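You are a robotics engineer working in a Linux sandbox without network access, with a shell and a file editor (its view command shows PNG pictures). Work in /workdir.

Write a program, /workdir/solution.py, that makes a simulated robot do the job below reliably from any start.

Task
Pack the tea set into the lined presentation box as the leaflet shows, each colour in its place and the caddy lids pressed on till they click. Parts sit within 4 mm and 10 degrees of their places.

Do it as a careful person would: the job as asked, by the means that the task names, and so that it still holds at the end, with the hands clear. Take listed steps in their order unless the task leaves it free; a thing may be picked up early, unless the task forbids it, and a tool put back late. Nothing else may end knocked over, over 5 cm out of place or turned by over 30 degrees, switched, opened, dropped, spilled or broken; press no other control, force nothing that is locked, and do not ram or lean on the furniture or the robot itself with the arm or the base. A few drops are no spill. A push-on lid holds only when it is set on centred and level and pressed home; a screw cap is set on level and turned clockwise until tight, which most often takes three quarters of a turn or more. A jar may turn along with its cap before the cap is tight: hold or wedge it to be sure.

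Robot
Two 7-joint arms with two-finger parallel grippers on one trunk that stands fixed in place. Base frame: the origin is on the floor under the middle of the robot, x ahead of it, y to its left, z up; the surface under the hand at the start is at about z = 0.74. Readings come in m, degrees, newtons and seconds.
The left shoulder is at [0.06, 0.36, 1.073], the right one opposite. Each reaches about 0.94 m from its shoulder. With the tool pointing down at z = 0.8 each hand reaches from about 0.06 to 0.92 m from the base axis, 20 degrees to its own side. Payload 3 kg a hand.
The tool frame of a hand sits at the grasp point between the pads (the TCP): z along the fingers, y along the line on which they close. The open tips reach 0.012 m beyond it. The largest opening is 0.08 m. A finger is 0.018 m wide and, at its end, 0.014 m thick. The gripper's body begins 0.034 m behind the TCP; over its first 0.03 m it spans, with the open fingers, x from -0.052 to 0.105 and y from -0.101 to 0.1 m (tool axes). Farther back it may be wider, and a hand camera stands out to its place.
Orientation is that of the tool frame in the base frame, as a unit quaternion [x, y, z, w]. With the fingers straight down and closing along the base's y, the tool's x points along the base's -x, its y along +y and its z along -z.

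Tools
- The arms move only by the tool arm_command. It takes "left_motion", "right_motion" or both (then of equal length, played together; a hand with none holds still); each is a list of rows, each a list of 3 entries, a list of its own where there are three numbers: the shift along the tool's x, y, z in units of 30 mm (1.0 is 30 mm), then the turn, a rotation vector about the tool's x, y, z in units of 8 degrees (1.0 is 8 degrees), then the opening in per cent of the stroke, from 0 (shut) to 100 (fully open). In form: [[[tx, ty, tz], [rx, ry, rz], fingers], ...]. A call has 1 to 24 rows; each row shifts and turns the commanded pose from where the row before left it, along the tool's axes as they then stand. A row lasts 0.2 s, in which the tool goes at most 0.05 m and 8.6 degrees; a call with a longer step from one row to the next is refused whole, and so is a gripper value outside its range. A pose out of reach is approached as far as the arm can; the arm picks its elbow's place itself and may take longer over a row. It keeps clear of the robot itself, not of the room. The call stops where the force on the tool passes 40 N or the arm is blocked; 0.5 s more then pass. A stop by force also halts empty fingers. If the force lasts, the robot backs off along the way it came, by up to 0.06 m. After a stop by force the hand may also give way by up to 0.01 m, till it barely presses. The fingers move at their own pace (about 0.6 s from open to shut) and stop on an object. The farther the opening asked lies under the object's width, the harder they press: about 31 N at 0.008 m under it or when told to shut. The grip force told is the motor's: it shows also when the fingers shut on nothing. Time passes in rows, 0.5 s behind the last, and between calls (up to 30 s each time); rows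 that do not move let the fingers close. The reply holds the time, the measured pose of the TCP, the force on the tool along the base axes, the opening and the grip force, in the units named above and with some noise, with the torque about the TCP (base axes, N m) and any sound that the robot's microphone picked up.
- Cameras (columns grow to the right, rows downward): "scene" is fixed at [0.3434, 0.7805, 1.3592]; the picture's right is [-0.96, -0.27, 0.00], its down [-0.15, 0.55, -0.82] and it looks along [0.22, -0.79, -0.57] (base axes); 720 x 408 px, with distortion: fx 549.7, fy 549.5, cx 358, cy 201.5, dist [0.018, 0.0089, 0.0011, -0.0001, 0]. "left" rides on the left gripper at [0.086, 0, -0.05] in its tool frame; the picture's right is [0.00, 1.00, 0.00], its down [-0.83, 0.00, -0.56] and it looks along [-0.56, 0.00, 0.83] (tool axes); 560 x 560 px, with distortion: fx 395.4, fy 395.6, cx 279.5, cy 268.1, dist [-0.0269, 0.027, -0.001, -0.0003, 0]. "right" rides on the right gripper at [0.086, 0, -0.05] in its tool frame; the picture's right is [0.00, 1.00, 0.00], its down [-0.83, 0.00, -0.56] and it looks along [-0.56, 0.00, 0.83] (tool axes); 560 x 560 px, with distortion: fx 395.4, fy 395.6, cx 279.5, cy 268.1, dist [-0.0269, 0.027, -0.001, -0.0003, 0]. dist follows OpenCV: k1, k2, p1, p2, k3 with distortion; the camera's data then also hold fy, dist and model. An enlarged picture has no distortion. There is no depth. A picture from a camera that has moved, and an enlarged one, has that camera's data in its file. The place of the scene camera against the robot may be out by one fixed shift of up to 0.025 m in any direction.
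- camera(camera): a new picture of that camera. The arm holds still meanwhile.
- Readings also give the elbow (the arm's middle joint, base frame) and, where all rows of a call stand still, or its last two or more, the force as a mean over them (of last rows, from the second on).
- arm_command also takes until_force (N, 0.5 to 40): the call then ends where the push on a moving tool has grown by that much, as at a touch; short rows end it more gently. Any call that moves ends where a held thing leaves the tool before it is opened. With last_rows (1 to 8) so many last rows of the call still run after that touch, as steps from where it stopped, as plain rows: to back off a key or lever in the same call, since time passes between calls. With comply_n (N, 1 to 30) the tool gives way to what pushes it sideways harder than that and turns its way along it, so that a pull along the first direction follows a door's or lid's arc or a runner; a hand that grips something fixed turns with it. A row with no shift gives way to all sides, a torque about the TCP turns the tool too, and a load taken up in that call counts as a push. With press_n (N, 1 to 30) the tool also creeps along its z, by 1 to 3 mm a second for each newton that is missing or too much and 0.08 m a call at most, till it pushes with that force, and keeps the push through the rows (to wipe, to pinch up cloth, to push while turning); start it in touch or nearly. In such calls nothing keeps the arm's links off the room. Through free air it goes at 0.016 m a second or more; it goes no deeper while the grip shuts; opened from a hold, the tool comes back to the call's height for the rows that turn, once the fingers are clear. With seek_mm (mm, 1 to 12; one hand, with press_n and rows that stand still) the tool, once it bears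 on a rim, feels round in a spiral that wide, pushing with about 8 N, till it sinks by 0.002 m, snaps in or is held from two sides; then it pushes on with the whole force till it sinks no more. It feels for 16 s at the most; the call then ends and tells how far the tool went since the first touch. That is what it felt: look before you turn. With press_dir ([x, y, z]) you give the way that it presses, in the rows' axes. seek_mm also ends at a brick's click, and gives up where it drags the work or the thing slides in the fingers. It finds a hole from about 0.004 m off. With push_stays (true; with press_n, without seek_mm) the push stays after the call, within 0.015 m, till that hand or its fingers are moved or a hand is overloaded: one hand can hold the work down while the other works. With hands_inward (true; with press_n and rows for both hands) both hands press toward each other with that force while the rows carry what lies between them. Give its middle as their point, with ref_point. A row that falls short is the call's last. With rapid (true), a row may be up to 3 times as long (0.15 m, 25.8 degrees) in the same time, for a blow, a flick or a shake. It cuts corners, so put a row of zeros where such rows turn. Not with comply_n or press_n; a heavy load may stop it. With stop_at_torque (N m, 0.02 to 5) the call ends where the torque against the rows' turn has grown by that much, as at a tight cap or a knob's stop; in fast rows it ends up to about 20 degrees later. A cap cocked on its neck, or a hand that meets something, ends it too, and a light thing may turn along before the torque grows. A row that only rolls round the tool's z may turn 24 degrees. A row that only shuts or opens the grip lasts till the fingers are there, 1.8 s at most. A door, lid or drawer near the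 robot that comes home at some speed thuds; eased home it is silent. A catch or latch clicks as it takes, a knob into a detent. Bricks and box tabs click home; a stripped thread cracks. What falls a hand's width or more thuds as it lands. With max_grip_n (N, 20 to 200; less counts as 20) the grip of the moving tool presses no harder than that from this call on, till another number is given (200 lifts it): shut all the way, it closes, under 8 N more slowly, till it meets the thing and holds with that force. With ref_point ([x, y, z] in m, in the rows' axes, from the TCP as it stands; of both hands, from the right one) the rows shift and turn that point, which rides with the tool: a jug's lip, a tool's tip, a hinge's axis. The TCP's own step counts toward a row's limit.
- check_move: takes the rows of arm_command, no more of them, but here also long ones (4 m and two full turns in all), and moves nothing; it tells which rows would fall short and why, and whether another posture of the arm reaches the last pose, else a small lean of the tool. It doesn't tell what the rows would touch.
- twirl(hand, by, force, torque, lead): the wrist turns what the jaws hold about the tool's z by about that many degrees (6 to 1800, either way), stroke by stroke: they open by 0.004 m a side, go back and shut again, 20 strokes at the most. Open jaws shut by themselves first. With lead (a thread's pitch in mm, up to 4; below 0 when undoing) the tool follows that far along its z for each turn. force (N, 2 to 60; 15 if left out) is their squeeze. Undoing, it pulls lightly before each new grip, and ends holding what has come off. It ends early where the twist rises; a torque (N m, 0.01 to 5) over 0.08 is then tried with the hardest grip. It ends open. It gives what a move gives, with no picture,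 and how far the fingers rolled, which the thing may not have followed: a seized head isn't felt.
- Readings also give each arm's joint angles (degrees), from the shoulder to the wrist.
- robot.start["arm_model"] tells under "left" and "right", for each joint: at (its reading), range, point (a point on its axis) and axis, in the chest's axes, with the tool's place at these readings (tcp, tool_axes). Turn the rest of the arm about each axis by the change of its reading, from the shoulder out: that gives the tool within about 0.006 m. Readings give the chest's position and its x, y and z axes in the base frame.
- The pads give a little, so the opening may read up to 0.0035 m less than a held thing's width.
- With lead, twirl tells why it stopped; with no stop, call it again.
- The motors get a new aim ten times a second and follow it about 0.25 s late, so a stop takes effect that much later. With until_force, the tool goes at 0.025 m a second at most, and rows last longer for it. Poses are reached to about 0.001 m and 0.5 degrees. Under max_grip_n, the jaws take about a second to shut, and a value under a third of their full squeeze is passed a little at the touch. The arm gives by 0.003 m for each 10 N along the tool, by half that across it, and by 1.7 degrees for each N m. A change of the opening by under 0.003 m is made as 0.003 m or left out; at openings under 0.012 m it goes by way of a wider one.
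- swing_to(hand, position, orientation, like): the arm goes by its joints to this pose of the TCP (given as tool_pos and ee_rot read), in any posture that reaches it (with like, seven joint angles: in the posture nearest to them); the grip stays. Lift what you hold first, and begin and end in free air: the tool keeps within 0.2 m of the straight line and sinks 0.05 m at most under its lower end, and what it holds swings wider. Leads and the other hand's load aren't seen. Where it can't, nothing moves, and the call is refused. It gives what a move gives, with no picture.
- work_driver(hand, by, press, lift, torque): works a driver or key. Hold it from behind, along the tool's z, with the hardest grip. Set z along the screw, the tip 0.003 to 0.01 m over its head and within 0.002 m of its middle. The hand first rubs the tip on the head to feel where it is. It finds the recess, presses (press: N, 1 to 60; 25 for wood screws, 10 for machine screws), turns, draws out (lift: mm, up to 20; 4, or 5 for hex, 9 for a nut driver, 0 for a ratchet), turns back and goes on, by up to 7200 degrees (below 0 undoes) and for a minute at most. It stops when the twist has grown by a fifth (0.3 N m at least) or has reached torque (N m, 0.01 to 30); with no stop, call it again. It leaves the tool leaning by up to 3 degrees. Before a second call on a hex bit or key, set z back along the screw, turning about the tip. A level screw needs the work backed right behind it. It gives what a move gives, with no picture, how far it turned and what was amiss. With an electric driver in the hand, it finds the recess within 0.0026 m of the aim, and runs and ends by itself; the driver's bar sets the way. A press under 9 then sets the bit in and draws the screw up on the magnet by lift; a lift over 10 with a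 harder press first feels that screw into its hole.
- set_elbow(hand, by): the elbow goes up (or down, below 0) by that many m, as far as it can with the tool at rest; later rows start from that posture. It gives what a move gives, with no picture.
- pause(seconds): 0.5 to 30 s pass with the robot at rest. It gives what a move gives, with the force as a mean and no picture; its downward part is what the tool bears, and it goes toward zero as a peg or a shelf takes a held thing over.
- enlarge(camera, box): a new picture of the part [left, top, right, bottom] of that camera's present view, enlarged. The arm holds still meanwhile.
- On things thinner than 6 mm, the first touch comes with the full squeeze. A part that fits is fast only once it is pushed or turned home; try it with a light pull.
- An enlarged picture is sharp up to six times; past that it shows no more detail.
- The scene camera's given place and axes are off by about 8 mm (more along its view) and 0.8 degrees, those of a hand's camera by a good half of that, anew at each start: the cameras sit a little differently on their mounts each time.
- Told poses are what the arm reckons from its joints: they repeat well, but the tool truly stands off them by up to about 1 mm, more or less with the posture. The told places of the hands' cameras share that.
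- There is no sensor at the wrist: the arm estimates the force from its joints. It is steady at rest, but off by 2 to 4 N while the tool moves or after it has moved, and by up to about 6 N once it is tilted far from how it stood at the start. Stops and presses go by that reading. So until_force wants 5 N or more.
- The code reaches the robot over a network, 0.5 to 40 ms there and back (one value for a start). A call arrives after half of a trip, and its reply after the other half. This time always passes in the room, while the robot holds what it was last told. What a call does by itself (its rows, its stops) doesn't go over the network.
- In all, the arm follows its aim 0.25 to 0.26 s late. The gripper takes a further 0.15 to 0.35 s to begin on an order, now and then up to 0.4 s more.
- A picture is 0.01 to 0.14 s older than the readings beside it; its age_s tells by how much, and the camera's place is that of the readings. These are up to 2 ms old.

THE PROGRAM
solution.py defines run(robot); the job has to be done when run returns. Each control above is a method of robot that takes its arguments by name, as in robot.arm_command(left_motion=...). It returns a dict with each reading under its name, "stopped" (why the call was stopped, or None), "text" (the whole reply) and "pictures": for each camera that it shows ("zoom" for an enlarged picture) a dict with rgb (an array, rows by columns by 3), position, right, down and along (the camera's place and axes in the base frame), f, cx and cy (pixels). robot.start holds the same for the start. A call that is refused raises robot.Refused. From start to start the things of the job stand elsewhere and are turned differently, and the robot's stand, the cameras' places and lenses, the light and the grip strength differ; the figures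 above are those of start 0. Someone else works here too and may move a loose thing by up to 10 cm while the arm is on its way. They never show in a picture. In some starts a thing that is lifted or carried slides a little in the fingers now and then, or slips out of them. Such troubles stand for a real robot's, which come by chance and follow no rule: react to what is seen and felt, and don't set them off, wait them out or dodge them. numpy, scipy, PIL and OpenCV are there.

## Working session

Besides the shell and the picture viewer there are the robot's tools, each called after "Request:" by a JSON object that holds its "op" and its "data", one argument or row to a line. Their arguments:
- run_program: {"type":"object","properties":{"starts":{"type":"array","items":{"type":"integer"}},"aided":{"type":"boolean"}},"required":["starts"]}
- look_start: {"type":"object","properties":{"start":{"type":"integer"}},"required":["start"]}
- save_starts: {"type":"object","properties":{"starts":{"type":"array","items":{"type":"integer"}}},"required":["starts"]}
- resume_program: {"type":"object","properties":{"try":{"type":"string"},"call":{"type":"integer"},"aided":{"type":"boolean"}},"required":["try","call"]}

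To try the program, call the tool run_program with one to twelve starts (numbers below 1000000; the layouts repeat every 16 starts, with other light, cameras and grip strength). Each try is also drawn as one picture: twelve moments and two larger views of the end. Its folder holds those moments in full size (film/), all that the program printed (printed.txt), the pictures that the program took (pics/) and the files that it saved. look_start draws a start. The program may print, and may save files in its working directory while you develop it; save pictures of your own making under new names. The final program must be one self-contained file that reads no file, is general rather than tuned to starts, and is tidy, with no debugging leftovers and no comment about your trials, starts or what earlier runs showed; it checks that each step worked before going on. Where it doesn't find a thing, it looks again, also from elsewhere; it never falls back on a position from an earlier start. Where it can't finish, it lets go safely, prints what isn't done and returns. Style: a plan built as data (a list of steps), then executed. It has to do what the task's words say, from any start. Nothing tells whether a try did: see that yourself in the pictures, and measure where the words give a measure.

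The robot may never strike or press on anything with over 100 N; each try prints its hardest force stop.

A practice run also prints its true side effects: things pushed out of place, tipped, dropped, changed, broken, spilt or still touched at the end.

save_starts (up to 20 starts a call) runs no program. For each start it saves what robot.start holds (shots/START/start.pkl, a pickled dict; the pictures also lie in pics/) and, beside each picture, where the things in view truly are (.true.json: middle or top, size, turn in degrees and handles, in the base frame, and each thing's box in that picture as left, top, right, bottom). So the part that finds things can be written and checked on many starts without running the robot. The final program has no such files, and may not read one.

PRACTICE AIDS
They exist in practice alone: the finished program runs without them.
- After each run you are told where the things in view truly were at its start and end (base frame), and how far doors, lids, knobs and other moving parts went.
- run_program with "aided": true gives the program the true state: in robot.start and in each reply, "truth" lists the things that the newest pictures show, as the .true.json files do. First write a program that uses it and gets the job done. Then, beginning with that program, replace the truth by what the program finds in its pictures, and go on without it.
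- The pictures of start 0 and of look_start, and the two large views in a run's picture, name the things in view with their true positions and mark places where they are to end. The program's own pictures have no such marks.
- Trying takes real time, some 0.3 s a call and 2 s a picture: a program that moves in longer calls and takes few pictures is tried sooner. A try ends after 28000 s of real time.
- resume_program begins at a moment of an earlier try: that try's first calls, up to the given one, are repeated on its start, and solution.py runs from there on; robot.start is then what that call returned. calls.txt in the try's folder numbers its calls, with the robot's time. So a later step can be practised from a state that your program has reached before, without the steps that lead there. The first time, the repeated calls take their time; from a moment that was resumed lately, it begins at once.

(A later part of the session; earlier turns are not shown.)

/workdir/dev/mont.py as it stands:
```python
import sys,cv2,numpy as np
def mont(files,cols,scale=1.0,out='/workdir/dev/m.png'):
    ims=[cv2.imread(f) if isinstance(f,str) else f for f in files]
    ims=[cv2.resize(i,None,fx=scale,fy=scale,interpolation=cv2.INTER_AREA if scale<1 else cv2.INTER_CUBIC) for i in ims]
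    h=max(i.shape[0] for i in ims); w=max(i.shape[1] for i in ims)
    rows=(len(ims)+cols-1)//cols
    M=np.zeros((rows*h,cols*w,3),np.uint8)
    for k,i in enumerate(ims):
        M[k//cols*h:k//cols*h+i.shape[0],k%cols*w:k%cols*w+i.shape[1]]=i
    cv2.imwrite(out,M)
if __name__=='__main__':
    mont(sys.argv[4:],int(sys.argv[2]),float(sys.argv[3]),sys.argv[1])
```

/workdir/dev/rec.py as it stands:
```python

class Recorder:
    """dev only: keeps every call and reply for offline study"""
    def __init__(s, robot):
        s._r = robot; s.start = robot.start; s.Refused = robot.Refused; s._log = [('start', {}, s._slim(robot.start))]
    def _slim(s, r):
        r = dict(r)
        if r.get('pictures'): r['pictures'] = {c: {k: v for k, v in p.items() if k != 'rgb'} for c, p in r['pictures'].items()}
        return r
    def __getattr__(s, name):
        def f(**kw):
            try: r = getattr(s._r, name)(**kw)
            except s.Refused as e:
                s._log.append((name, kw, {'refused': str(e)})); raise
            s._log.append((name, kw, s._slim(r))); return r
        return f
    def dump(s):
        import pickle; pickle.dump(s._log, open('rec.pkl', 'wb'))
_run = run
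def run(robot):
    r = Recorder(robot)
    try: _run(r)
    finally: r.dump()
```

Request:
{"op": "run_program", "data": {
  "starts": [0,1,2,3,4,5,6,7],
  "aided": true
}}

```text
start 0: the program ran to its end; ended at 66 s after 45 calls; force stops 0; side effects: none; picture: runs/006_start0/film.png
truly, at the start (base frame, m): lined presentation box middle [0.685, 0.054, 0.759], turned -89.0 degrees; tasting cup middle [0.455, 0.055, 0.754], turned -105.0 degrees; tasting cup middle [0.586, 0.304, 0.754], turned 178.0 degrees; tasting cup middle [0.669, 0.342, 0.754], turned 99.0 degrees; tasting cup middle [0.427, 0.256, 0.754], turned 124.0 degrees; tasting cup middle [0.764, 0.277, 0.754], turned 84.0 degrees; tasting cup middle [0.528, -0.057, 0.754], turned 176.0 degrees; little teapot middle [0.863, 0.344, 0.765], turned -167.0 degrees; little teapot lid middle [0.846, 0.232, 0.754], turned 108.0 degrees; sharing pitcher middle [0.844, 0.125, 0.764], turned -174.0 degrees; tea strainer middle [0.85, 0.01, 0.75], turned 90.0 degrees; sample caddy middle [0.477, -0.299, 0.765], turned -88.0 degrees; sample caddy middle [0.553, -0.298, 0.765], turned 145.0 degrees; cup coaster middle [0.75, -0.175, 0.772], turned -80.0 degrees; cup coaster middle [0.755, -0.199, 0.772], turned -80.0 degrees; cup coaster middle [0.759, -0.224, 0.772], turned -80.0 degrees
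truly, at the end (base frame, m): lined presentation box middle [0.685, 0.054, 0.759], turned -89.0 degrees; tasting cup middle [0.455, 0.055, 0.754], turned -105.0 degrees; tasting cup middle [0.586, 0.304, 0.754], turned 178.0 degrees; tasting cup middle [0.669, 0.342, 0.754], turned 99.0 degrees; tasting cup middle [0.427, 0.256, 0.754], turned 124.0 degrees; tasting cup middle [0.764, 0.277, 0.754], turned 84.0 degrees; tasting cup middle [0.528, -0.057, 0.754], turned 176.0 degrees; little teapot middle [0.863, 0.344, 0.765], turned -167.0 degrees; little teapot lid middle [0.846, 0.232, 0.754], turned 108.0 degrees; sharing pitcher middle [0.844, 0.125, 0.764], turned -174.0 degrees; tea strainer middle [0.85, 0.01, 0.75], turned 90.0 degrees; sample caddy middle [0.477, -0.299, 0.765], turned -88.0 degrees; sample caddy middle [0.553, -0.298, 0.765], turned 145.0 degrees; cup coaster middle [0.75, -0.175, 0.772], turned -80.0 degrees; cup coaster middle [0.755, -0.199, 0.772], turned -80.0 degrees; cup coaster middle [0.759, -0.224, 0.772], turned -80.0 degrees
[32.6, 30.7, -5.5, 90.4, 13.3, 61.6, 71.4]
[37.9, 42.5, -3.9, 70.8, 12.6, 67.9, 80.2]

start 1: the program ran to its end; ended at 67 s after 45 calls; force stops 0; side effects: none; picture: runs/006_start1/film.png
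truly, at the start (base frame, m): lined presentation box middle [0.691, 0.045, 0.759], turned -90.0 degrees; tasting cup middle [0.522, 0.086, 0.754], turned 163.0 degrees; tasting cup middle [0.499, 0.341, 0.754], turned -54.0 degrees; tasting cup middle [0.704, 0.351, 0.754], turned 114.0 degrees; tasting cup middle [0.462, 0.185, 0.754], turned -92.0 degrees; tasting cup middle [0.786, 0.268, 0.754], turned -27.0 degrees; tasting cup middle [0.489, -0.053, 0.754], turned -126.0 degrees; little teapot middle [0.9, 0.34, 0.765], turned 135.0 degrees; little teapot lid middle [0.573, 0.297, 0.754], turned -94.0 degrees; sharing pitcher middle [0.847, 0.149, 0.764], turned 173.0 degrees; tea strainer middle [0.905, -0.248, 0.75], turned 47.0 degrees; sample caddy middle [0.618, -0.22, 0.765], turned -74.0 degrees; sample caddy middle [0.474, -0.277, 0.765], turned -169.0 degrees; cup coaster middle [0.769, -0.222, 0.772], turned -102.0 degrees; cup coaster middle [0.763, -0.246, 0.772], turned -102.0 degrees; cup coaster middle [0.758, -0.271, 0.772], turned -102.0 degrees
truly, at the end (base frame, m): lined presentation box middle [0.691, 0.045, 0.759], turned -90.0 degrees; tasting cup middle [0.522, 0.086, 0.754], turned 163.0 degrees; tasting cup middle [0.704, 0.351, 0.754], turned 114.0 degrees; tasting cup middle [0.462, 0.185, 0.754], turned -92.0 degrees; tasting cup middle [0.786, 0.268, 0.754], turned -27.0 degrees; tasting cup middle [0.489, -0.053, 0.754], turned -126.0 degrees; little teapot middle [0.9, 0.34, 0.765], turned 135.0 degrees; little teapot lid middle [0.573, 0.297, 0.754], turned -94.0 degrees; sharing pitcher middle [0.847, 0.149, 0.764], turned 173.0 degrees; tea strainer middle [0.905, -0.248, 0.75], turned 47.0 degrees; sample caddy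 middle [0.618, -0.22, 0.765], turned -74.0 degrees; sample caddy middle [0.474, -0.277, 0.765], turned -169.0 degrees; cup coaster middle [0.763, -0.246, 0.772], turned -102.0 degrees; cup coaster middle [0.758, -0.271, 0.772], turned -102.0 degrees; cup coaster middle [0.753, -0.295, 0.772], turned -102.0 degrees; bamboo tea scoop middle [0.837, -0.137, 0.75], turned -86.0 degrees
[29.7, 32.4, -1.7, 87.4, 11.3, 62.4, 72.7]
left SHORT [0.35 0.5  1.08] [-1.2 -2.1  2.2] None [3.1, -46.9, -24.9, 154.6, -19.4, 70.9, 12.3]
[34.9, 42.7, -0.7, 70.4, 10.2, 68.3, 80.6]

start 2: the program ran to its end; ended at 66 s after 45 calls; force stops 0; side effects: none; picture: runs/006_start2/film.png
truly, at the start (base frame, m): lined presentation box middle [0.68, 0.05, 0.759], turned -90.0 degrees; tasting cup middle [0.689, 0.34, 0.754], turned 94.0 degrees; tasting cup middle [0.505, 0.306, 0.754], turned -113.0 degrees; tasting cup middle [0.775, 0.286, 0.754], turned -105.0 degrees; tasting cup middle [0.518, 0.079, 0.754], turned -142.0 degrees; tasting cup middle [0.415, 0.092, 0.754], turned 156.0 degrees; tasting cup middle [0.695, 0.264, 0.754], turned 92.0 degrees; little teapot middle [0.906, 0.369, 0.765], turned -5.0 degrees; little teapot lid middle [0.631, 0.278, 0.754], turned -13.0 degrees; sharing pitcher middle [0.843, 0.133, 0.764], turned -179.0 degrees; tea strainer middle [0.839, -0.002, 0.75], turned 94.0 degrees; sample caddy middle [0.655, -0.185, 0.765], turned -140.0 degrees; sample caddy middle [0.635, -0.278, 0.765], turned 103.0 degrees; cup coaster middle [0.748, -0.201, 0.772], turned -83.0 degrees; cup coaster middle [0.751, -0.226, 0.772], turned -83.0 degrees; cup coaster middle [0.754, -0.251, 0.772], turned -83.0 degrees
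truly, at the end (base frame, m): lined presentation box middle [0.68, 0.05, 0.759], turned -90.0 degrees; tasting cup middle [0.689, 0.34, 0.754], turned 94.0 degrees; tasting cup middle [0.505, 0.306, 0.754], turned -113.0 degrees; tasting cup middle [0.775, 0.286, 0.754], turned -105.0 degrees; tasting cup middle [0.518, 0.079, 0.754], turned -142.0 degrees; tasting cup middle [0.415, 0.092, 0.754], turned 156.0 degrees; tasting cup middle [0.695, 0.264, 0.754], turned 92.0 degrees; little teapot middle [0.906, 0.369, 0.765], turned -5.0 degrees; little teapot lid middle [0.631, 0.278, 0.754], turned -13.0 degrees; sharing pitcher middle [0.843, 0.133, 0.764], turned -179.0 degrees; tea strainer middle [0.839, -0.002, 0.75], turned 94.0 degrees; sample caddy middle [0.655, -0.185, 0.765], turned -140.0 degrees; sample caddy middle [0.635, -0.278, 0.765], turned 103.0 degrees; cup coaster middle [0.748, -0.201, 0.772], turned -83.0 degrees; cup coaster middle [0.751, -0.226, 0.772], turned -83.0 degrees; cup coaster middle [0.754, -0.251, 0.772], turned -83.0 degrees
[29.6, 30.3, -1.2, 90.8, 10.8, 61.2, 73.3]
[35.3, 40.9, -0.1, 73.6, 10.1, 66.4, 81.2]

start 3: the program ran to its end; ended at 67 s after 45 calls; force stops 0; side effects: none; picture: runs/006_start3/film.png
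truly, at the start (base frame, m): lined presentation box middle [0.669, -0.047, 0.759], turned -87.0 degrees; tasting cup middle [0.424, 0.235, 0.754], turned 58.0 degrees; tasting cup middle [0.457, -0.072, 0.754], turned 173.0 degrees; tasting cup middle [0.574, 0.202, 0.754], turned -26.0 degrees; tasting cup middle [0.655, 0.27, 0.754], turned -70.0 degrees; tasting cup middle [0.748, 0.218, 0.754], turned 89.0 degrees; tasting cup middle [0.674, 0.188, 0.754], turned -155.0 degrees; little teapot middle [0.937, 0.239, 0.765], turned -105.0 degrees; little teapot lid middle [0.791, 0.283, 0.754], turned 109.0 degrees; sharing pitcher middle [0.846, -0.185, 0.764], turned 89.0 degrees; tea strainer middle [0.846, -0.088, 0.75], turned 87.0 degrees; sample caddy middle [0.611, -0.327, 0.765], turned -88.0 degrees; sample caddy middle [0.427, -0.235, 0.765], turned 52.0 degrees; cup coaster middle [0.779, -0.283, 0.772], turned -82.0 degrees; cup coaster middle [0.782, -0.308, 0.772], turned -82.0 degrees; cup coaster middle [0.786, -0.332, 0.772], turned -82.0 degrees
truly, at the end (base frame, m): lined presentation box middle [0.669, -0.047, 0.759], turned -87.0 degrees; tasting cup middle [0.457, -0.072, 0.754], turned 173.0 degrees; tasting cup middle [0.574, 0.202, 0.754], turned -26.0 degrees; tasting cup middle [0.655, 0.27, 0.754], turned -70.0 degrees; tasting cup middle [0.748, 0.218, 0.754], turned 89.0 degrees; tasting cup middle [0.674, 0.188, 0.754], turned -155.0 degrees; little teapot middle [0.937, 0.239, 0.765], turned -105.0 degrees; little teapot lid middle [0.791, 0.283, 0.754], turned 109.0 degrees; sharing pitcher middle [0.846, -0.185, 0.764], turned 89.0 degrees; tea strainer middle [0.846, -0.088, 0.75], turned 87.0 degrees; sample caddy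 middle [0.611, -0.327, 0.765], turned -88.0 degrees; sample caddy middle [0.427, -0.235, 0.765], turned 52.0 degrees; cup coaster middle [0.779, -0.283, 0.772], turned -82.0 degrees; cup coaster middle [0.782, -0.308, 0.772], turned -82.0 degrees; cup coaster middle [0.786, -0.332, 0.772], turned -82.0 degrees; cup coaster middle [0.79, -0.357, 0.772], turned -82.0 degrees
[36.2, 38.5, -0.7, 77.6, 10.4, 64.8, 81.1]
left SHORT [0.35 0.5  1.08] [-3.1 -1.4 -3. ] None [5.3, -48.0, -27.7, 155.2, -20.8, 70.7, 13.2]
[28.8, 28.7, 0.5, 93.4, 10.4, 59.9, 73.7]

start 4: the program ran to its end; ended at 68 s after 45 calls; force stops 0; side effects: none; picture: runs/006_start4/film.png
truly, at the start (base frame, m): lined presentation box middle [0.68, 0.05, 0.759], turned -90.0 degrees; tasting cup middle [0.646, 0.36, 0.754], turned 33.0 degrees; tasting cup middle [0.432, 0.247, 0.754], turned -170.0 degrees; tasting cup middle [0.732, 0.35, 0.754], turned -136.0 degrees; tasting cup middle [0.522, 0.269, 0.754], turned 161.0 degrees; tasting cup middle [0.838, 0.199, 0.754], turned 70.0 degrees; tasting cup middle [0.457, 0.082, 0.754], turned -158.0 degrees; little teapot middle [0.834, 0.305, 0.765], turned -75.0 degrees; little teapot lid middle [0.939, 0.351, 0.754], turned -95.0 degrees; sharing pitcher middle [0.845, 0.097, 0.764], turned 7.0 degrees; tea strainer middle [0.84, -0.009, 0.75], turned 99.0 degrees; sample caddy middle [0.7, -0.244, 0.765], turned -176.0 degrees; sample caddy middle [0.81, -0.315, 0.765], turned 179.0 degrees; cup coaster middle [0.781, -0.171, 0.772], turned -87.0 degrees; cup coaster middle [0.782, -0.196, 0.772], turned -87.0 degrees; cup coaster middle [0.784, -0.221, 0.772], turned -87.0 degrees
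truly, at the end (base frame, m): lined presentation box middle [0.68, 0.05, 0.759], turned -90.0 degrees; tasting cup middle [0.646, 0.36, 0.754], turned 33.0 degrees; tasting cup middle [0.432, 0.247, 0.754], turned -170.0 degrees; tasting cup middle [0.732, 0.35, 0.754], turned -136.0 degrees; tasting cup middle [0.522, 0.269, 0.754], turned 161.0 degrees; tasting cup middle [0.838, 0.199, 0.754], turned 70.0 degrees; tasting cup middle [0.457, 0.082, 0.754], turned -158.0 degrees; little teapot middle [0.834, 0.305, 0.765], turned -75.0 degrees; little teapot lid middle [0.939, 0.351, 0.754], turned -95.0 degrees; sharing pitcher middle [0.845, 0.097, 0.764], turned 7.0 degrees; tea strainer middle [0.84, -0.009, 0.75], turned 99.0 degrees; sample caddy middle [0.7, -0.244, 0.765], turned -176.0 degrees; sample caddy middle [0.81, -0.315, 0.765], turned 179.0 degrees; cup coaster middle [0.781, -0.171, 0.772], turned -87.0 degrees; cup coaster middle [0.782, -0.196, 0.772], turned -87.0 degrees; cup coaster middle [0.784, -0.221, 0.772], turned -87.0 degrees
[29.4, 30.0, -0.9, 91.4, 11.0, 60.5, 73.0]
[35.8, 40.9, -0.7, 73.5, 10.3, 66.7, 81.1]

start 5: the program ran to its end; ended at 67 s after 45 calls; force stops 0; side effects: none; picture: runs/006_start5/film.png
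truly, at the start (base frame, m): lined presentation box middle [0.63, 0.0, 0.759], turned -90.0 degrees; tasting cup middle [0.631, 0.303, 0.754], turned -153.0 degrees; tasting cup middle [0.704, 0.211, 0.754], turned 93.0 degrees; tasting cup middle [0.536, 0.266, 0.754], turned -164.0 degrees; tasting cup middle [0.864, 0.298, 0.754], turned 134.0 degrees; tasting cup middle [0.402, 0.26, 0.754], turned -12.0 degrees; little teapot middle [0.73, 0.307, 0.765], turned -61.0 degrees; little teapot lid middle [0.785, 0.093, 0.754], turned -92.0 degrees; sharing pitcher middle [0.799, 0.034, 0.764], turned 179.0 degrees; tea strainer middle [0.794, -0.141, 0.75], turned 77.0 degrees; sample caddy middle [0.406, -0.151, 0.765], turned 160.0 degrees; sample caddy middle [0.437, -0.074, 0.765], turned -118.0 degrees; cup coaster middle [0.708, -0.235, 0.772], turned -95.0 degrees; cup coaster middle [0.706, -0.26, 0.772], turned -95.0 degrees; cup coaster middle [0.704, -0.284, 0.772], turned -95.0 degrees; cup coaster middle [0.702, -0.309, 0.772], turned -95.0 degrees
truly, at the end (base frame, m): lined presentation box middle [0.63, 0.0, 0.759], turned -90.0 degrees; tasting cup middle [0.413, 0.175, 0.754], turned 46.0 degrees; tasting cup middle [0.631, 0.303, 0.754], turned -153.0 degrees; tasting cup middle [0.704, 0.211, 0.754], turned 93.0 degrees; tasting cup middle [0.536, 0.266, 0.754], turned -164.0 degrees; tasting cup middle [0.864, 0.298, 0.754], turned 134.0 degrees; tasting cup middle [0.402, 0.26, 0.754], turned -12.0 degrees; little teapot middle [0.73, 0.307, 0.765], turned -61.0 degrees; little teapot lid middle [0.785, 0.093, 0.754], turned -92.0 degrees; sharing pitcher middle [0.799, 0.034, 0.764], turned 179.0 degrees; tea strainer middle [0.794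, -0.141, 0.75], turned 77.0 degrees; sample caddy middle [0.437, -0.074, 0.765], turned -118.0 degrees; cup coaster middle [0.708, -0.235, 0.772], turned -95.0 degrees; cup coaster middle [0.706, -0.26, 0.772], turned -95.0 degrees; cup coaster middle [0.704, -0.284, 0.772], turned -95.0 degrees; cup coaster middle [0.702, -0.309, 0.772], turned -95.0 degrees
[34.0, 27.3, 0.7, 95.9, 10.1, 58.2, 79.0]
left SHORT [0.35 0.5  1.08] [-1.7 -0.2 -3. ] None [5.0, -47.7, -27.5, 155.1, -20.8, 70.5, 13.2]
[32.6, 27.3, 2.2, 95.9, 9.7, 58.1, 79.3]

start 6: the program ran to its end; ended at 67 s after 45 calls; force stops 0; side effects: none; picture: runs/006_start6/film.png
truly, at the start (base frame, m): lined presentation box middle [0.517, -0.061, 0.759], turned 170.0 degrees; tasting cup middle [0.673, 0.186, 0.754], turned 179.0 degrees; tasting cup middle [0.599, 0.149, 0.754], turned -173.0 degrees; tasting cup middle [0.51, 0.169, 0.754], turned 5.0 degrees; tasting cup middle [0.593, 0.221, 0.754], turned 165.0 degrees; tasting cup middle [0.78, -0.038, 0.754], turned -92.0 degrees; little teapot middle [0.847, 0.235, 0.765], turned 55.0 degrees; little teapot lid middle [0.818, 0.042, 0.754], turned 76.0 degrees; sharing pitcher middle [0.77, 0.134, 0.764], turned -12.0 degrees; tea strainer middle [0.85, -0.09, 0.75], turned 90.0 degrees; sample caddy middle [0.545, -0.308, 0.765], turned 124.0 degrees; sample caddy middle [0.931, -0.358, 0.765], turned 51.0 degrees; cup coaster middle [0.814, -0.262, 0.772], turned -112.0 degrees; cup coaster middle [0.805, -0.286, 0.772], turned -112.0 degrees; cup coaster middle [0.796, -0.309, 0.772], turned -112.0 degrees; cup coaster middle [0.787, -0.332, 0.772], turned -112.0 degrees
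truly, at the end (base frame, m): lined presentation box middle [0.517, -0.061, 0.759], turned 170.0 degrees; tasting cup middle [0.673, 0.186, 0.754], turned 179.0 degrees; tasting cup middle [0.599, 0.149, 0.754], turned -173.0 degrees; tasting cup middle [0.51, 0.169, 0.754], turned 5.0 degrees; tasting cup middle [0.593, 0.221, 0.754], turned 165.0 degrees; tasting cup middle [0.78, -0.038, 0.754], turned -92.0 degrees; tasting cup middle [0.383, 0.176, 0.754], turned 37.0 degrees; little teapot middle [0.847, 0.235, 0.765], turned 55.0 degrees; little teapot lid middle [0.818, 0.042, 0.754], turned 76.0 degrees; sharing pitcher middle [0.77, 0.134, 0.764], turned -12.0 degrees; tea strainer middle [0.85, -0.09, 0.75], turned 90.0 degrees; sample caddy middle [0.545, -0.308, 0.765], turned 124.0 degrees; sample caddy middle [0.931, -0.358, 0.765], turned 51.0 degrees; cup coaster middle [0.814, -0.262, 0.772], turned -112.0 degrees; cup coaster middle [0.805, -0.286, 0.772], turned -112.0 degrees; cup coaster middle [0.796, -0.309, 0.772], turned -112.0 degrees
[38.5, 19.2, 7.3, 109.1, 8.7, 51.0, 89.7]
[15.2, 7.4, 21.5, 126.3, 8.4, 47.4, 80.9]

start 7: the program ran to its end; ended at 67 s after 45 calls; force stops 0; side effects: none; picture: runs/006_start7/film.png
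truly, at the start (base frame, m): lined presentation box middle [0.632, -0.1, 0.759], turned -90.0 degrees; tasting cup middle [0.333, 0.086, 0.754], turned 46.0 degrees; tasting cup middle [0.586, 0.146, 0.754], turned -45.0 degrees; tasting cup middle [0.404, -0.011, 0.754], turned 11.0 degrees; tasting cup middle [0.475, 0.111, 0.754], turned 180.0 degrees; tasting cup middle [0.696, 0.122, 0.754], turned 116.0 degrees; tasting cup middle [0.46, -0.09, 0.754], turned -24.0 degrees; little teapot middle [0.837, 0.189, 0.765], turned 51.0 degrees; little teapot lid middle [0.782, 0.056, 0.754], turned -159.0 degrees; sharing pitcher middle [0.797, -0.03, 0.764], turned -73.0 degrees; tea strainer middle [0.465, -0.251, 0.75], turned 18.0 degrees; sample caddy middle [0.526, -0.386, 0.765], turned 170.0 degrees; sample caddy middle [0.391, -0.366, 0.765], turned -73.0 degrees; cup coaster middle [0.663, -0.31, 0.772], turned -81.0 degrees; cup coaster middle [0.667, -0.334, 0.772], turned -81.0 degrees; cup coaster middle [0.671, -0.359, 0.772], turned -81.0 degrees
truly, at the end (base frame, m): lined presentation box middle [0.632, -0.1, 0.759], turned -90.0 degrees; tasting cup middle [0.333, 0.086, 0.754], turned 46.0 degrees; tasting cup middle [0.586, 0.146, 0.754], turned -45.0 degrees; tasting cup middle [0.404, -0.011, 0.754], turned 11.0 degrees; tasting cup middle [0.475, 0.111, 0.754], turned 180.0 degrees; tasting cup middle [0.696, 0.122, 0.754], turned 116.0 degrees; tasting cup middle [0.46, -0.09, 0.754], turned -24.0 degrees; little teapot middle [0.837, 0.189, 0.765], turned 51.0 degrees; little teapot lid middle [0.782, 0.056, 0.754], turned -159.0 degrees; sharing pitcher middle [0.797, -0.03, 0.764], turned -73.0 degrees; tea strainer middle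 [0.465, -0.251, 0.75], turned 18.0 degrees; sample caddy middle [0.526, -0.386, 0.765], turned 170.0 degrees; sample caddy middle [0.391, -0.366, 0.765], turned -73.0 degrees; cup coaster middle [0.663, -0.31, 0.772], turned -81.0 degrees; cup coaster middle [0.667, -0.334, 0.772], turned -81.0 degrees; cup coaster middle [0.671, -0.359, 0.772], turned -81.0 degrees
[45.2, 39.5, -6.3, 76.3, 14.4, 64.9, 84.4]
[22.4, 19.2, 4.8, 108.2, 8.9, 55.2, 71.7]
```

```bash
cd /workdir; ls runs/006_start0/pics/*.png | xargs -n1 basename | tr '\n' ' '
```

```text
000_left.png 000_right.png 000_scene.png 003_left.png 006_left.png 008_left.png 010_left.png 013_left.png 015_left.png 018_left.png 020_left.png 023_left.png 025_left.png 028_left.png 032_right.png 034_right.png 036_right.png 039_right.png 041_right.png 044_right.png 046_right.png 049_right.png 051_right.png 054_right.png 
```

Request:
{"op": "run_program", "data": {
  "starts": [8,9,10,11,12,13,14,15],
  "aided": true
}}

```text
start 8: the program ran to its end; ended at 67 s after 45 calls; force stops 0; side effects: none; picture: runs/007_start8/film.png
truly, at the start (base frame, m): lined presentation box middle [0.63, 0.0, 0.759], turned -90.0 degrees; tasting cup middle [0.493, 0.305, 0.754], turned -120.0 degrees; tasting cup middle [0.578, 0.304, 0.754], turned 73.0 degrees; tasting cup middle [0.762, 0.275, 0.754], turned 110.0 degrees; tasting cup middle [0.39, 0.119, 0.754], turned 55.0 degrees; tasting cup middle [0.468, 0.116, 0.754], turned -104.0 degrees; tasting cup middle [0.582, 0.221, 0.754], turned -12.0 degrees; little teapot middle [0.853, 0.279, 0.765], turned -106.0 degrees; little teapot lid middle [0.69, 0.231, 0.754], turned 107.0 degrees; sharing pitcher middle [0.789, 0.038, 0.764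], turned 160.0 degrees; tea strainer middle [0.8, -0.04, 0.75], turned 90.0 degrees; sample caddy middle [0.423, -0.014, 0.765], turned 62.0 degrees; sample caddy middle [0.374, -0.142, 0.765], turned 58.0 degrees; cup coaster middle [0.633, -0.252, 0.772], turned -92.0 degrees; cup coaster middle [0.632, -0.277, 0.772], turned -92.0 degrees; cup coaster middle [0.631, -0.302, 0.772], turned -92.0 degrees
truly, at the end (base frame, m): lined presentation box middle [0.63, 0.0, 0.759], turned -90.0 degrees; tasting cup middle [0.493, 0.305, 0.754], turned -120.0 degrees; tasting cup middle [0.578, 0.304, 0.754], turned 73.0 degrees; tasting cup middle [0.762, 0.275, 0.754], turned 110.0 degrees; tasting cup middle [0.468, 0.116, 0.754], turned -104.0 degrees; tasting cup middle [0.582, 0.221, 0.754], turned -12.0 degrees; little teapot middle [0.853, 0.279, 0.765], turned -106.0 degrees; little teapot lid middle [0.69, 0.231, 0.754], turned 107.0 degrees; sharing pitcher middle [0.789, 0.038, 0.764], turned 160.0 degrees; tea strainer middle [0.8, -0.04, 0.75], turned 90.0 degrees; sample caddy middle [0.423, -0.014, 0.765], turned 62.0 degrees; cup coaster middle [0.633, -0.252, 0.772], turned -92.0 degrees; cup coaster middle [0.632, -0.277, 0.772], turned -92.0 degrees; cup coaster middle [0.631, -0.302, 0.772], turned -92.0 degrees; cup coaster middle [0.63, -0.327, 0.772], turned -92.0 degrees; bamboo tea scoop middle [0.809, -0.168, 0.75], turned -86.0 degrees
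[34.0, 27.2, 0.7, 96.0, 10.2, 58.1, 78.9]
[33.1, 27.3, 1.6, 95.9, 9.7, 58.3, 79.2]
right SHORT [ 0.35 -0.5   1.08] [ 0.5 -1.1 -3. ] None [4.0, -46.7, -26.7, 154.8, -20.0, 69.9, 12.0]

start 9: the program ran to its end; ended at 66 s after 45 calls; force stops 0; side effects: none; picture: runs/007_start9/film.png
truly, at the start (base frame, m): lined presentation box middle [0.63, 0.1, 0.759], turned -90.0 degrees; tasting cup middle [0.786, 0.153, 0.754], turned -27.0 degrees; tasting cup middle [0.384, 0.188, 0.754], turned 96.0 degrees; tasting cup middle [0.64, 0.398, 0.754], turned 132.0 degrees; tasting cup middle [0.409, 0.098, 0.754], turned -78.0 degrees; tasting cup middle [0.534, 0.335, 0.754], turned -140.0 degrees; tasting cup middle [0.69, 0.316, 0.754], turned -109.0 degrees; little teapot middle [0.826, 0.4, 0.765], turned 57.0 degrees; little teapot lid middle [0.462, 0.176, 0.754], turned -111.0 degrees; sharing pitcher middle [0.795, 0.251, 0.764], turned 165.0 degrees; tea strainer middle [0.858, -0.186, 0.75], turned -116.0 degrees; sample caddy middle [0.476, 0.02, 0.765], turned -88.0 degrees; sample caddy middle [0.511, -0.153, 0.765], turned -167.0 degrees; cup coaster middle [0.722, -0.146, 0.772], turned -98.0 degrees; cup coaster middle [0.719, -0.171, 0.772], turned -98.0 degrees; cup coaster middle [0.715, -0.196, 0.772], turned -98.0 degrees
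truly, at the end (base frame, m): lined presentation box middle [0.63, 0.1, 0.759], turned -90.0 degrees; tasting cup middle [0.786, 0.153, 0.754], turned -27.0 degrees; tasting cup middle [0.64, 0.398, 0.754], turned 132.0 degrees; tasting cup middle [0.409, 0.098, 0.754], turned -78.0 degrees; tasting cup middle [0.534, 0.335, 0.754], turned -140.0 degrees; tasting cup middle [0.69, 0.316, 0.754], turned -109.0 degrees; little teapot middle [0.826, 0.4, 0.765], turned 57.0 degrees; little teapot lid middle [0.462, 0.176, 0.754], turned -111.0 degrees; sharing pitcher middle [0.795, 0.251, 0.764], turned 165.0 degrees; tea strainer middle [0.858, -0.186, 0.75], turned -116.0 degrees; sample caddy middle [0.476, 0.02, 0.765], turned -88.0 degrees; cup coaster middle [0.722, -0.146, 0.772], turned -98.0 degrees; cup coaster middle [0.719, -0.171, 0.772], turned -98.0 degrees; cup coaster middle [0.715, -0.196, 0.772], turned -98.0 degrees; cup coaster middle [0.712, -0.221, 0.772], turned -98.0 degrees; bamboo tea scoop middle [0.805, -0.061, 0.75], turned -99.0 degrees
[25.6, 18.7, 1.4, 108.9, 10.6, 54.9, 70.6]
[40.6, 38.8, 0.4, 77.3, 9.7, 63.9, 86.4]

start 10: the program ran to its end; ended at 67 s after 45 calls; force stops 0; side effects: none; picture: runs/007_start10/film.png
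truly, at the start (base frame, m): lined presentation box middle [0.63, 0.0, 0.759], turned -90.0 degrees; tasting cup middle [0.437, 0.126, 0.754], turned -138.0 degrees; tasting cup middle [0.449, 0.236, 0.754], turned -76.0 degrees; tasting cup middle [0.679, 0.258, 0.754], turned 86.0 degrees; tasting cup middle [0.562, 0.22, 0.754], turned -9.0 degrees; tasting cup middle [0.773, 0.215, 0.754], turned -104.0 degrees; tasting cup middle [0.603, 0.303, 0.754], turned 0.0 degrees; little teapot middle [0.88, 0.3, 0.765], turned -80.0 degrees; little teapot lid middle [0.793, 0.145, 0.754], turned -115.0 degrees; sharing pitcher middle [0.8, 0.064, 0.764], turned -179.0 degrees; tea strainer middle [0.787, -0.099, 0.75], turned 93.0 degrees; sample caddy middle [0.372, -0.125, 0.765], turned -4.0 degrees; sample caddy middle [0.452, -0.204, 0.765], turned -18.0 degrees; cup coaster middle [0.597, -0.217, 0.772], turned -89.0 degrees; cup coaster middle [0.598, -0.242, 0.772], turned -89.0 degrees; cup coaster middle [0.598, -0.267, 0.772], turned -89.0 degrees
truly, at the end (base frame, m): lined presentation box middle [0.63, 0.0, 0.759], turned -90.0 degrees; tasting cup middle [0.437, 0.126, 0.754], turned -138.0 degrees; tasting cup middle [0.449, 0.236, 0.754], turned -76.0 degrees; tasting cup middle [0.679, 0.258, 0.754], turned 86.0 degrees; tasting cup middle [0.562, 0.22, 0.754], turned -9.0 degrees; tasting cup middle [0.773, 0.215, 0.754], turned -104.0 degrees; tasting cup middle [0.603, 0.303, 0.754], turned 0.0 degrees; little teapot middle [0.88, 0.3, 0.765], turned -80.0 degrees; little teapot lid middle [0.793, 0.145, 0.754], turned -115.0 degrees; sharing pitcher middle [0.8, 0.064, 0.764], turned -179.0 degrees; tea strainer middle [0.787, -0.099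, 0.75], turned 93.0 degrees; sample caddy middle [0.372, -0.125, 0.765], turned -4.0 degrees; sample caddy middle [0.452, -0.204, 0.765], turned -18.0 degrees; cup coaster middle [0.597, -0.217, 0.772], turned -89.0 degrees; cup coaster middle [0.598, -0.242, 0.772], turned -89.0 degrees; cup coaster middle [0.598, -0.267, 0.772], turned -89.0 degrees
[34.8, 27.1, -0.3, 96.2, 10.8, 58.1, 78.4]
[32.9, 27.6, 2.0, 95.5, 9.4, 58.6, 79.5]
right SHORT [ 0.35 -0.5   1.08] [-1.8  0.1 -3.4] None [2.6, -46.8, -25.4, 155.2, -19.2, 69.9, 11.6]

start 11: the program ran to its end; ended at 66 s after 45 calls; force stops 0; side effects: none; picture: runs/007_start11/film.png
truly, at the start (base frame, m): lined presentation box middle [0.68, -0.05, 0.759], turned -90.0 degrees; tasting cup middle [0.62, 0.156, 0.754], turned 91.0 degrees; tasting cup middle [0.528, -0.144, 0.754], turned -179.0 degrees; tasting cup middle [0.764, 0.272, 0.754], turned 10.0 degrees; tasting cup middle [0.658, 0.227, 0.754], turned -161.0 degrees; tasting cup middle [0.745, 0.179, 0.754], turned 81.0 degrees; tasting cup middle [0.434, 0.115, 0.754], turned -66.0 degrees; little teapot middle [0.853, 0.239, 0.765], turned 71.0 degrees; little teapot lid middle [0.833, 0.096, 0.754], turned 92.0 degrees; sharing pitcher middle [0.84, 0.006, 0.764], turned 106.0 degrees; tea strainer middle [0.838, -0.115, 0.75], turned 95.0 degrees; sample caddy middle [0.522, 0.091, 0.765], turned 125.0 degrees; sample caddy middle [0.584, -0.32, 0.765], turned -85.0 degrees; cup coaster middle [0.762, -0.252, 0.772], turned -87.0 degrees; cup coaster middle [0.763, -0.277, 0.772], turned -87.0 degrees; cup coaster middle [0.764, -0.302, 0.772], turned -87.0 degrees
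truly, at the end (base frame, m): lined presentation box middle [0.68, -0.05, 0.759], turned -90.0 degrees; tasting cup middle [0.62, 0.156, 0.754], turned 91.0 degrees; tasting cup middle [0.528, -0.144, 0.754], turned -179.0 degrees; tasting cup middle [0.764, 0.272, 0.754], turned 10.0 degrees; tasting cup middle [0.745, 0.179, 0.754], turned 81.0 degrees; tasting cup middle [0.434, 0.115, 0.754], turned -66.0 degrees; little teapot middle [0.853, 0.239, 0.765], turned 71.0 degrees; little teapot lid middle [0.833, 0.096, 0.754], turned 92.0 degrees; sharing pitcher middle [0.84, 0.006, 0.764], turned 106.0 degrees; tea strainer middle [0.838, -0.115, 0.75], turned 95.0 degrees; sample caddy middle [0.522, 0.091, 0.765], turned 125.0 degrees; sample caddy middle [0.584, -0.32, 0.765], turned -85.0 degrees; cup coaster middle [0.762, -0.252, 0.772], turned -87.0 degrees; cup coaster middle [0.763, -0.277, 0.772], turned -87.0 degrees; cup coaster middle [0.764, -0.302, 0.772], turned -87.0 degrees; cup coaster middle [0.765, -0.327, 0.772], turned -87.0 degrees
[38.8, 41.0, -5.1, 73.4, 13.8, 66.8, 79.5]
[29.3, 30.2, -0.9, 91.0, 10.8, 60.9, 72.9]

start 12: the program ran to its end; ended at 67 s after 45 calls; force stops 0; side effects: none; picture: runs/007_start12/film.png
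truly, at the start (base frame, m): lined presentation box middle [0.63, 0.0, 0.759], turned -90.0 degrees; tasting cup middle [0.502, 0.267, 0.754], turned -40.0 degrees; tasting cup middle [0.459, 0.074, 0.754], turned -174.0 degrees; tasting cup middle [0.944, 0.287, 0.754], turned 158.0 degrees; tasting cup middle [0.589, 0.321, 0.754], turned 36.0 degrees; tasting cup middle [0.584, 0.231, 0.754], turned -118.0 degrees; tasting cup middle [0.672, 0.234, 0.754], turned 77.0 degrees; little teapot middle [0.794, 0.202, 0.765], turned -93.0 degrees; little teapot lid middle [0.812, 0.119, 0.754], turned -175.0 degrees; sharing pitcher middle [0.785, -0.147, 0.764], turned 99.0 degrees; tea strainer middle [0.796, -0.004, 0.75], turned 80.0 degrees; sample caddy middle [0.42, -0.01, 0.765], turned 52.0 degrees; sample caddy middle [0.411, -0.317, 0.765], turned -62.0 degrees; cup coaster middle [0.656, -0.267, 0.772], turned -104.0 degrees; cup coaster middle [0.65, -0.292, 0.772], turned -104.0 degrees; cup coaster middle [0.644, -0.316, 0.772], turned -104.0 degrees
truly, at the end (base frame, m): lined presentation box middle [0.63, 0.0, 0.759], turned -90.0 degrees; tasting cup middle [0.502, 0.267, 0.754], turned -40.0 degrees; tasting cup middle [0.459, 0.074, 0.754], turned -174.0 degrees; tasting cup middle [0.944, 0.287, 0.754], turned 158.0 degrees; tasting cup middle [0.589, 0.321, 0.754], turned 36.0 degrees; tasting cup middle [0.584, 0.231, 0.754], turned -118.0 degrees; tasting cup middle [0.672, 0.234, 0.754], turned 77.0 degrees; little teapot middle [0.794, 0.202, 0.765], turned -93.0 degrees; little teapot lid middle [0.812, 0.119, 0.754], turned -175.0 degrees; sharing pitcher middle [0.785, -0.147, 0.764], turned 99.0 degrees; tea strainer middle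 [0.796, -0.004, 0.75], turned 80.0 degrees; sample caddy middle [0.42, -0.01, 0.765], turned 52.0 degrees; sample caddy middle [0.411, -0.317, 0.765], turned -62.0 degrees; cup coaster middle [0.656, -0.267, 0.772], turned -104.0 degrees; cup coaster middle [0.65, -0.292, 0.772], turned -104.0 degrees; cup coaster middle [0.644, -0.316, 0.772], turned -104.0 degrees
[36.7, 27.1, -2.5, 96.4, 12.0, 57.7, 78.0]
[32.4, 27.0, 2.4, 96.4, 9.6, 57.7, 79.4]

start 13: the program ran to its end; ended at 67 s after 45 calls; force stops 0; side effects: none; picture: runs/007_start13/film.png
truly, at the start (base frame, m): lined presentation box middle [0.63, 0.0, 0.759], turned -90.0 degrees; tasting cup middle [0.531, 0.317, 0.754], turned -15.0 degrees; tasting cup middle [0.44, 0.133, 0.754], turned -175.0 degrees; tasting cup middle [0.66, 0.293, 0.754], turned -127.0 degrees; tasting cup middle [0.381, 0.228, 0.754], turned 55.0 degrees; tasting cup middle [0.698, 0.212, 0.754], turned 99.0 degrees; tasting cup middle [0.537, 0.219, 0.754], turned 116.0 degrees; little teapot middle [0.79, 0.311, 0.765], turned -21.0 degrees; little teapot lid middle [0.801, 0.046, 0.754], turned 112.0 degrees; sharing pitcher middle [0.783, 0.2, 0.764], turned -1.0 degrees; tea strainer middle [0.797, -0.065, 0.75], turned 87.0 degrees; sample caddy middle [0.384, -0.065, 0.765], turned -12.0 degrees; sample caddy middle [0.468, -0.126, 0.765], turned 175.0 degrees; cup coaster middle [0.614, -0.203, 0.772], turned -84.0 degrees; cup coaster middle [0.617, -0.227, 0.772], turned -84.0 degrees; cup coaster middle [0.62, -0.252, 0.772], turned -84.0 degrees
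truly, at the end (base frame, m): lined presentation box middle [0.63, 0.0, 0.759], turned -90.0 degrees; tasting cup middle [0.531, 0.317, 0.754], turned -15.0 degrees; tasting cup middle [0.44, 0.133, 0.754], turned -175.0 degrees; tasting cup middle [0.66, 0.293, 0.754], turned -127.0 degrees; tasting cup middle [0.698, 0.212, 0.754], turned 99.0 degrees; tasting cup middle [0.537, 0.219, 0.754], turned 116.0 degrees; little teapot middle [0.79, 0.311, 0.765], turned -21.0 degrees; little teapot lid middle [0.801, 0.046, 0.754], turned 112.0 degrees; sharing pitcher middle [0.783, 0.2, 0.764], turned -1.0 degrees; tea strainer middle [0.797, -0.065, 0.75], turned 87.0 degrees; sample caddy middle [0.384, -0.065, 0.765], turned -12.0 degrees; sample caddy middle [0.468, -0.126, 0.765], turned 175.0 degrees; cup coaster middle [0.614, -0.203, 0.772], turned -84.0 degrees; cup coaster middle [0.617, -0.227, 0.772], turned -84.0 degrees; cup coaster middle [0.62, -0.252, 0.772], turned -84.0 degrees; cup coaster middle [0.623, -0.277, 0.772], turned -84.0 degrees
[34.1, 27.1, 0.4, 96.1, 10.6, 58.2, 78.7]
[32.6, 27.1, 2.2, 96.2, 9.5, 57.9, 79.5]

start 14: the program ran to its end; ended at 67 s after 45 calls; force stops 0; side effects: none; picture: runs/007_start14/film.png
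truly, at the start (base frame, m): lined presentation box middle [0.629, -0.042, 0.759], turned -88.0 degrees; tasting cup middle [0.9, 0.225, 0.754], turned -108.0 degrees; tasting cup middle [0.455, 0.079, 0.754], turned 102.0 degrees; tasting cup middle [0.382, 0.257, 0.754], turned 27.0 degrees; tasting cup middle [0.571, 0.178, 0.754], turned -89.0 degrees; tasting cup middle [0.655, 0.178, 0.754], turned 142.0 degrees; tasting cup middle [0.374, 0.127, 0.754], turned -45.0 degrees; little teapot middle [0.76, 0.236, 0.765], turned -28.0 degrees; little teapot lid middle [0.644, 0.253, 0.754], turned -17.0 degrees; sharing pitcher middle [0.797, 0.009, 0.764], turned 179.0 degrees; tea strainer middle [0.79, -0.107, 0.75], turned 90.0 degrees; sample caddy middle [0.574, -0.333, 0.765], turned 112.0 degrees; sample caddy middle [0.496, -0.321, 0.765], turned -62.0 degrees; cup coaster middle [0.735, -0.304, 0.772], turned -92.0 degrees; cup coaster middle [0.734, -0.329, 0.772], turned -92.0 degrees; cup coaster middle [0.734, -0.354, 0.772], turned -92.0 degrees
truly, at the end (base frame, m): lined presentation box middle [0.629, -0.042, 0.759], turned -88.0 degrees; tasting cup middle [0.9, 0.225, 0.754], turned -108.0 degrees; tasting cup middle [0.455, 0.079, 0.754], turned 102.0 degrees; tasting cup middle [0.571, 0.178, 0.754], turned -89.0 degrees; tasting cup middle [0.655, 0.178, 0.754], turned 142.0 degrees; little teapot middle [0.76, 0.236, 0.765], turned -28.0 degrees; little teapot lid middle [0.644, 0.253, 0.754], turned -17.0 degrees; sharing pitcher middle [0.797, 0.009, 0.764], turned 179.0 degrees; tea strainer middle [0.79, -0.107, 0.75], turned 90.0 degrees; sample caddy middle [0.574, -0.333, 0.765], turned 112.0 degrees; sample caddy middle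 [0.496, -0.321, 0.765], turned -62.0 degrees; cup coaster middle [0.735, -0.304, 0.772], turned -92.0 degrees; cup coaster middle [0.734, -0.329, 0.772], turned -92.0 degrees; cup coaster middle [0.734, -0.354, 0.772], turned -92.0 degrees; cup coaster middle [0.733, -0.379, 0.772], turned -92.0 degrees; bamboo tea scoop middle [0.785, -0.213, 0.75], turned -80.0 degrees
[39.2, 31.5, -2.5, 89.3, 12.3, 60.3, 81.0]
[26.0, 23.4, 6.2, 102.1, 8.1, 56.3, 77.0]

start 15: the program ran to its end; ended at 67 s after 45 calls; force stops 0; side effects: none; picture: runs/007_start15/film.png
truly, at the start (base frame, m): lined presentation box middle [0.63, -0.05, 0.759], turned -90.0 degrees; tasting cup middle [0.52, 0.256, 0.754], turned -37.0 degrees; tasting cup middle [0.445, 0.001, 0.754], turned 127.0 degrees; tasting cup middle [0.707, 0.245, 0.754], turned 90.0 degrees; tasting cup middle [0.426, 0.1, 0.754], turned 50.0 degrees; tasting cup middle [0.702, 0.173, 0.754], turned 95.0 degrees; tasting cup middle [0.619, 0.173, 0.754], turned 112.0 degrees; little teapot middle [0.787, 0.204, 0.765], turned -99.0 degrees; little teapot lid middle [0.886, 0.231, 0.754], turned 45.0 degrees; sharing pitcher middle [0.787, 0.053, 0.764], turned -168.0 degrees; tea strainer middle [0.858, -0.325, 0.75], turned 93.0 degrees; sample caddy middle [0.453, -0.324, 0.765], turned -19.0 degrees; sample caddy middle [0.471, -0.254, 0.765], turned 82.0 degrees; cup coaster middle [0.714, -0.271, 0.772], turned -98.0 degrees; cup coaster middle [0.711, -0.296, 0.772], turned -98.0 degrees; cup coaster middle [0.707, -0.32, 0.772], turned -98.0 degrees
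truly, at the end (base frame, m): lined presentation box middle [0.63, -0.05, 0.759], turned -90.0 degrees; tasting cup middle [0.52, 0.256, 0.754], turned -37.0 degrees; tasting cup middle [0.445, 0.001, 0.754], turned 127.0 degrees; tasting cup middle [0.707, 0.245, 0.754], turned 90.0 degrees; tasting cup middle [0.426, 0.1, 0.754], turned 50.0 degrees; tasting cup middle [0.702, 0.173, 0.754], turned 95.0 degrees; tasting cup middle [0.619, 0.173, 0.754], turned 112.0 degrees; little teapot middle [0.787, 0.204, 0.765], turned -99.0 degrees; little teapot lid middle [0.886, 0.231, 0.754], turned 45.0 degrees; sharing pitcher middle [0.787, 0.053, 0.764], turned -168.0 degrees; tea strainer middle [0.858, -0.325, 0.75], turned 93.0 degrees; sample caddy middle [0.453, -0.324, 0.765], turned -19.0 degrees; sample caddy middle [0.471, -0.254, 0.765], turned 82.0 degrees; cup coaster middle [0.714, -0.271, 0.772], turned -98.0 degrees; cup coaster middle [0.711, -0.296, 0.772], turned -98.0 degrees; cup coaster middle [0.707, -0.32, 0.772], turned -98.0 degrees
[37.2, 32.3, 0.7, 88.1, 10.2, 60.0, 82.7]
[27.8, 22.7, 3.3, 103.0, 9.7, 56.1, 75.0]
```

```bash
cd /workdir; cat > dev/data.py <<'E'
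import glob,json,cv2,pickle,numpy as np
def rundir(s): return f'/workdir/runs/00{6 if s<8 else 7}_start{s}'
def pics(d):
    """[(hand, picture dict with rgb, last readings)] of a recorded run"""
    log=pickle.load(open(d+'/rec.pkl','rb')); out=[]; last=log[0][2]
    files=sorted(f for f in glob.glob(d+'/pics/*.png') if not f.split('/')[-1].startswith('000'))
    k=0
    for name,kw,r in log[1:]:
        if 'left_tool_pos' in r: last=r
        if r.get('pictures'):
            for c,p in r['pictures'].items():
                p=dict(p); p['rgb']=cv2.imread(files[k])[...,::-1].copy(); k+=1
                out.append((kw.get('camera',c),p,last))
    return out
def truth(d):
    log=pickle.load(open(d+'/rec.pkl','rb')); T={}
    for n,kw,r in log:
        for t in r.get('truth') or []: T[(t['name'],tuple(t['centre']))]=t
    return list(T.values())
E
cd dev; python3 - <<'E'
from data import *
from v0 import *
from mont import mont
ims=[]
for s in range(16):
    h,p,_=pics(rundir(s))[0]
    im=cv2.rotate(p['rgb'][...,::-1].copy(),cv2.ROTATE_180)[150:430,60:500]
    cv2.putText(im,str(s),(5,25),0,0.9,(0,0,255),2); ims.append(im)
mont(ims,4,0.9,'a.png')
E
```

```text
(no output)
```

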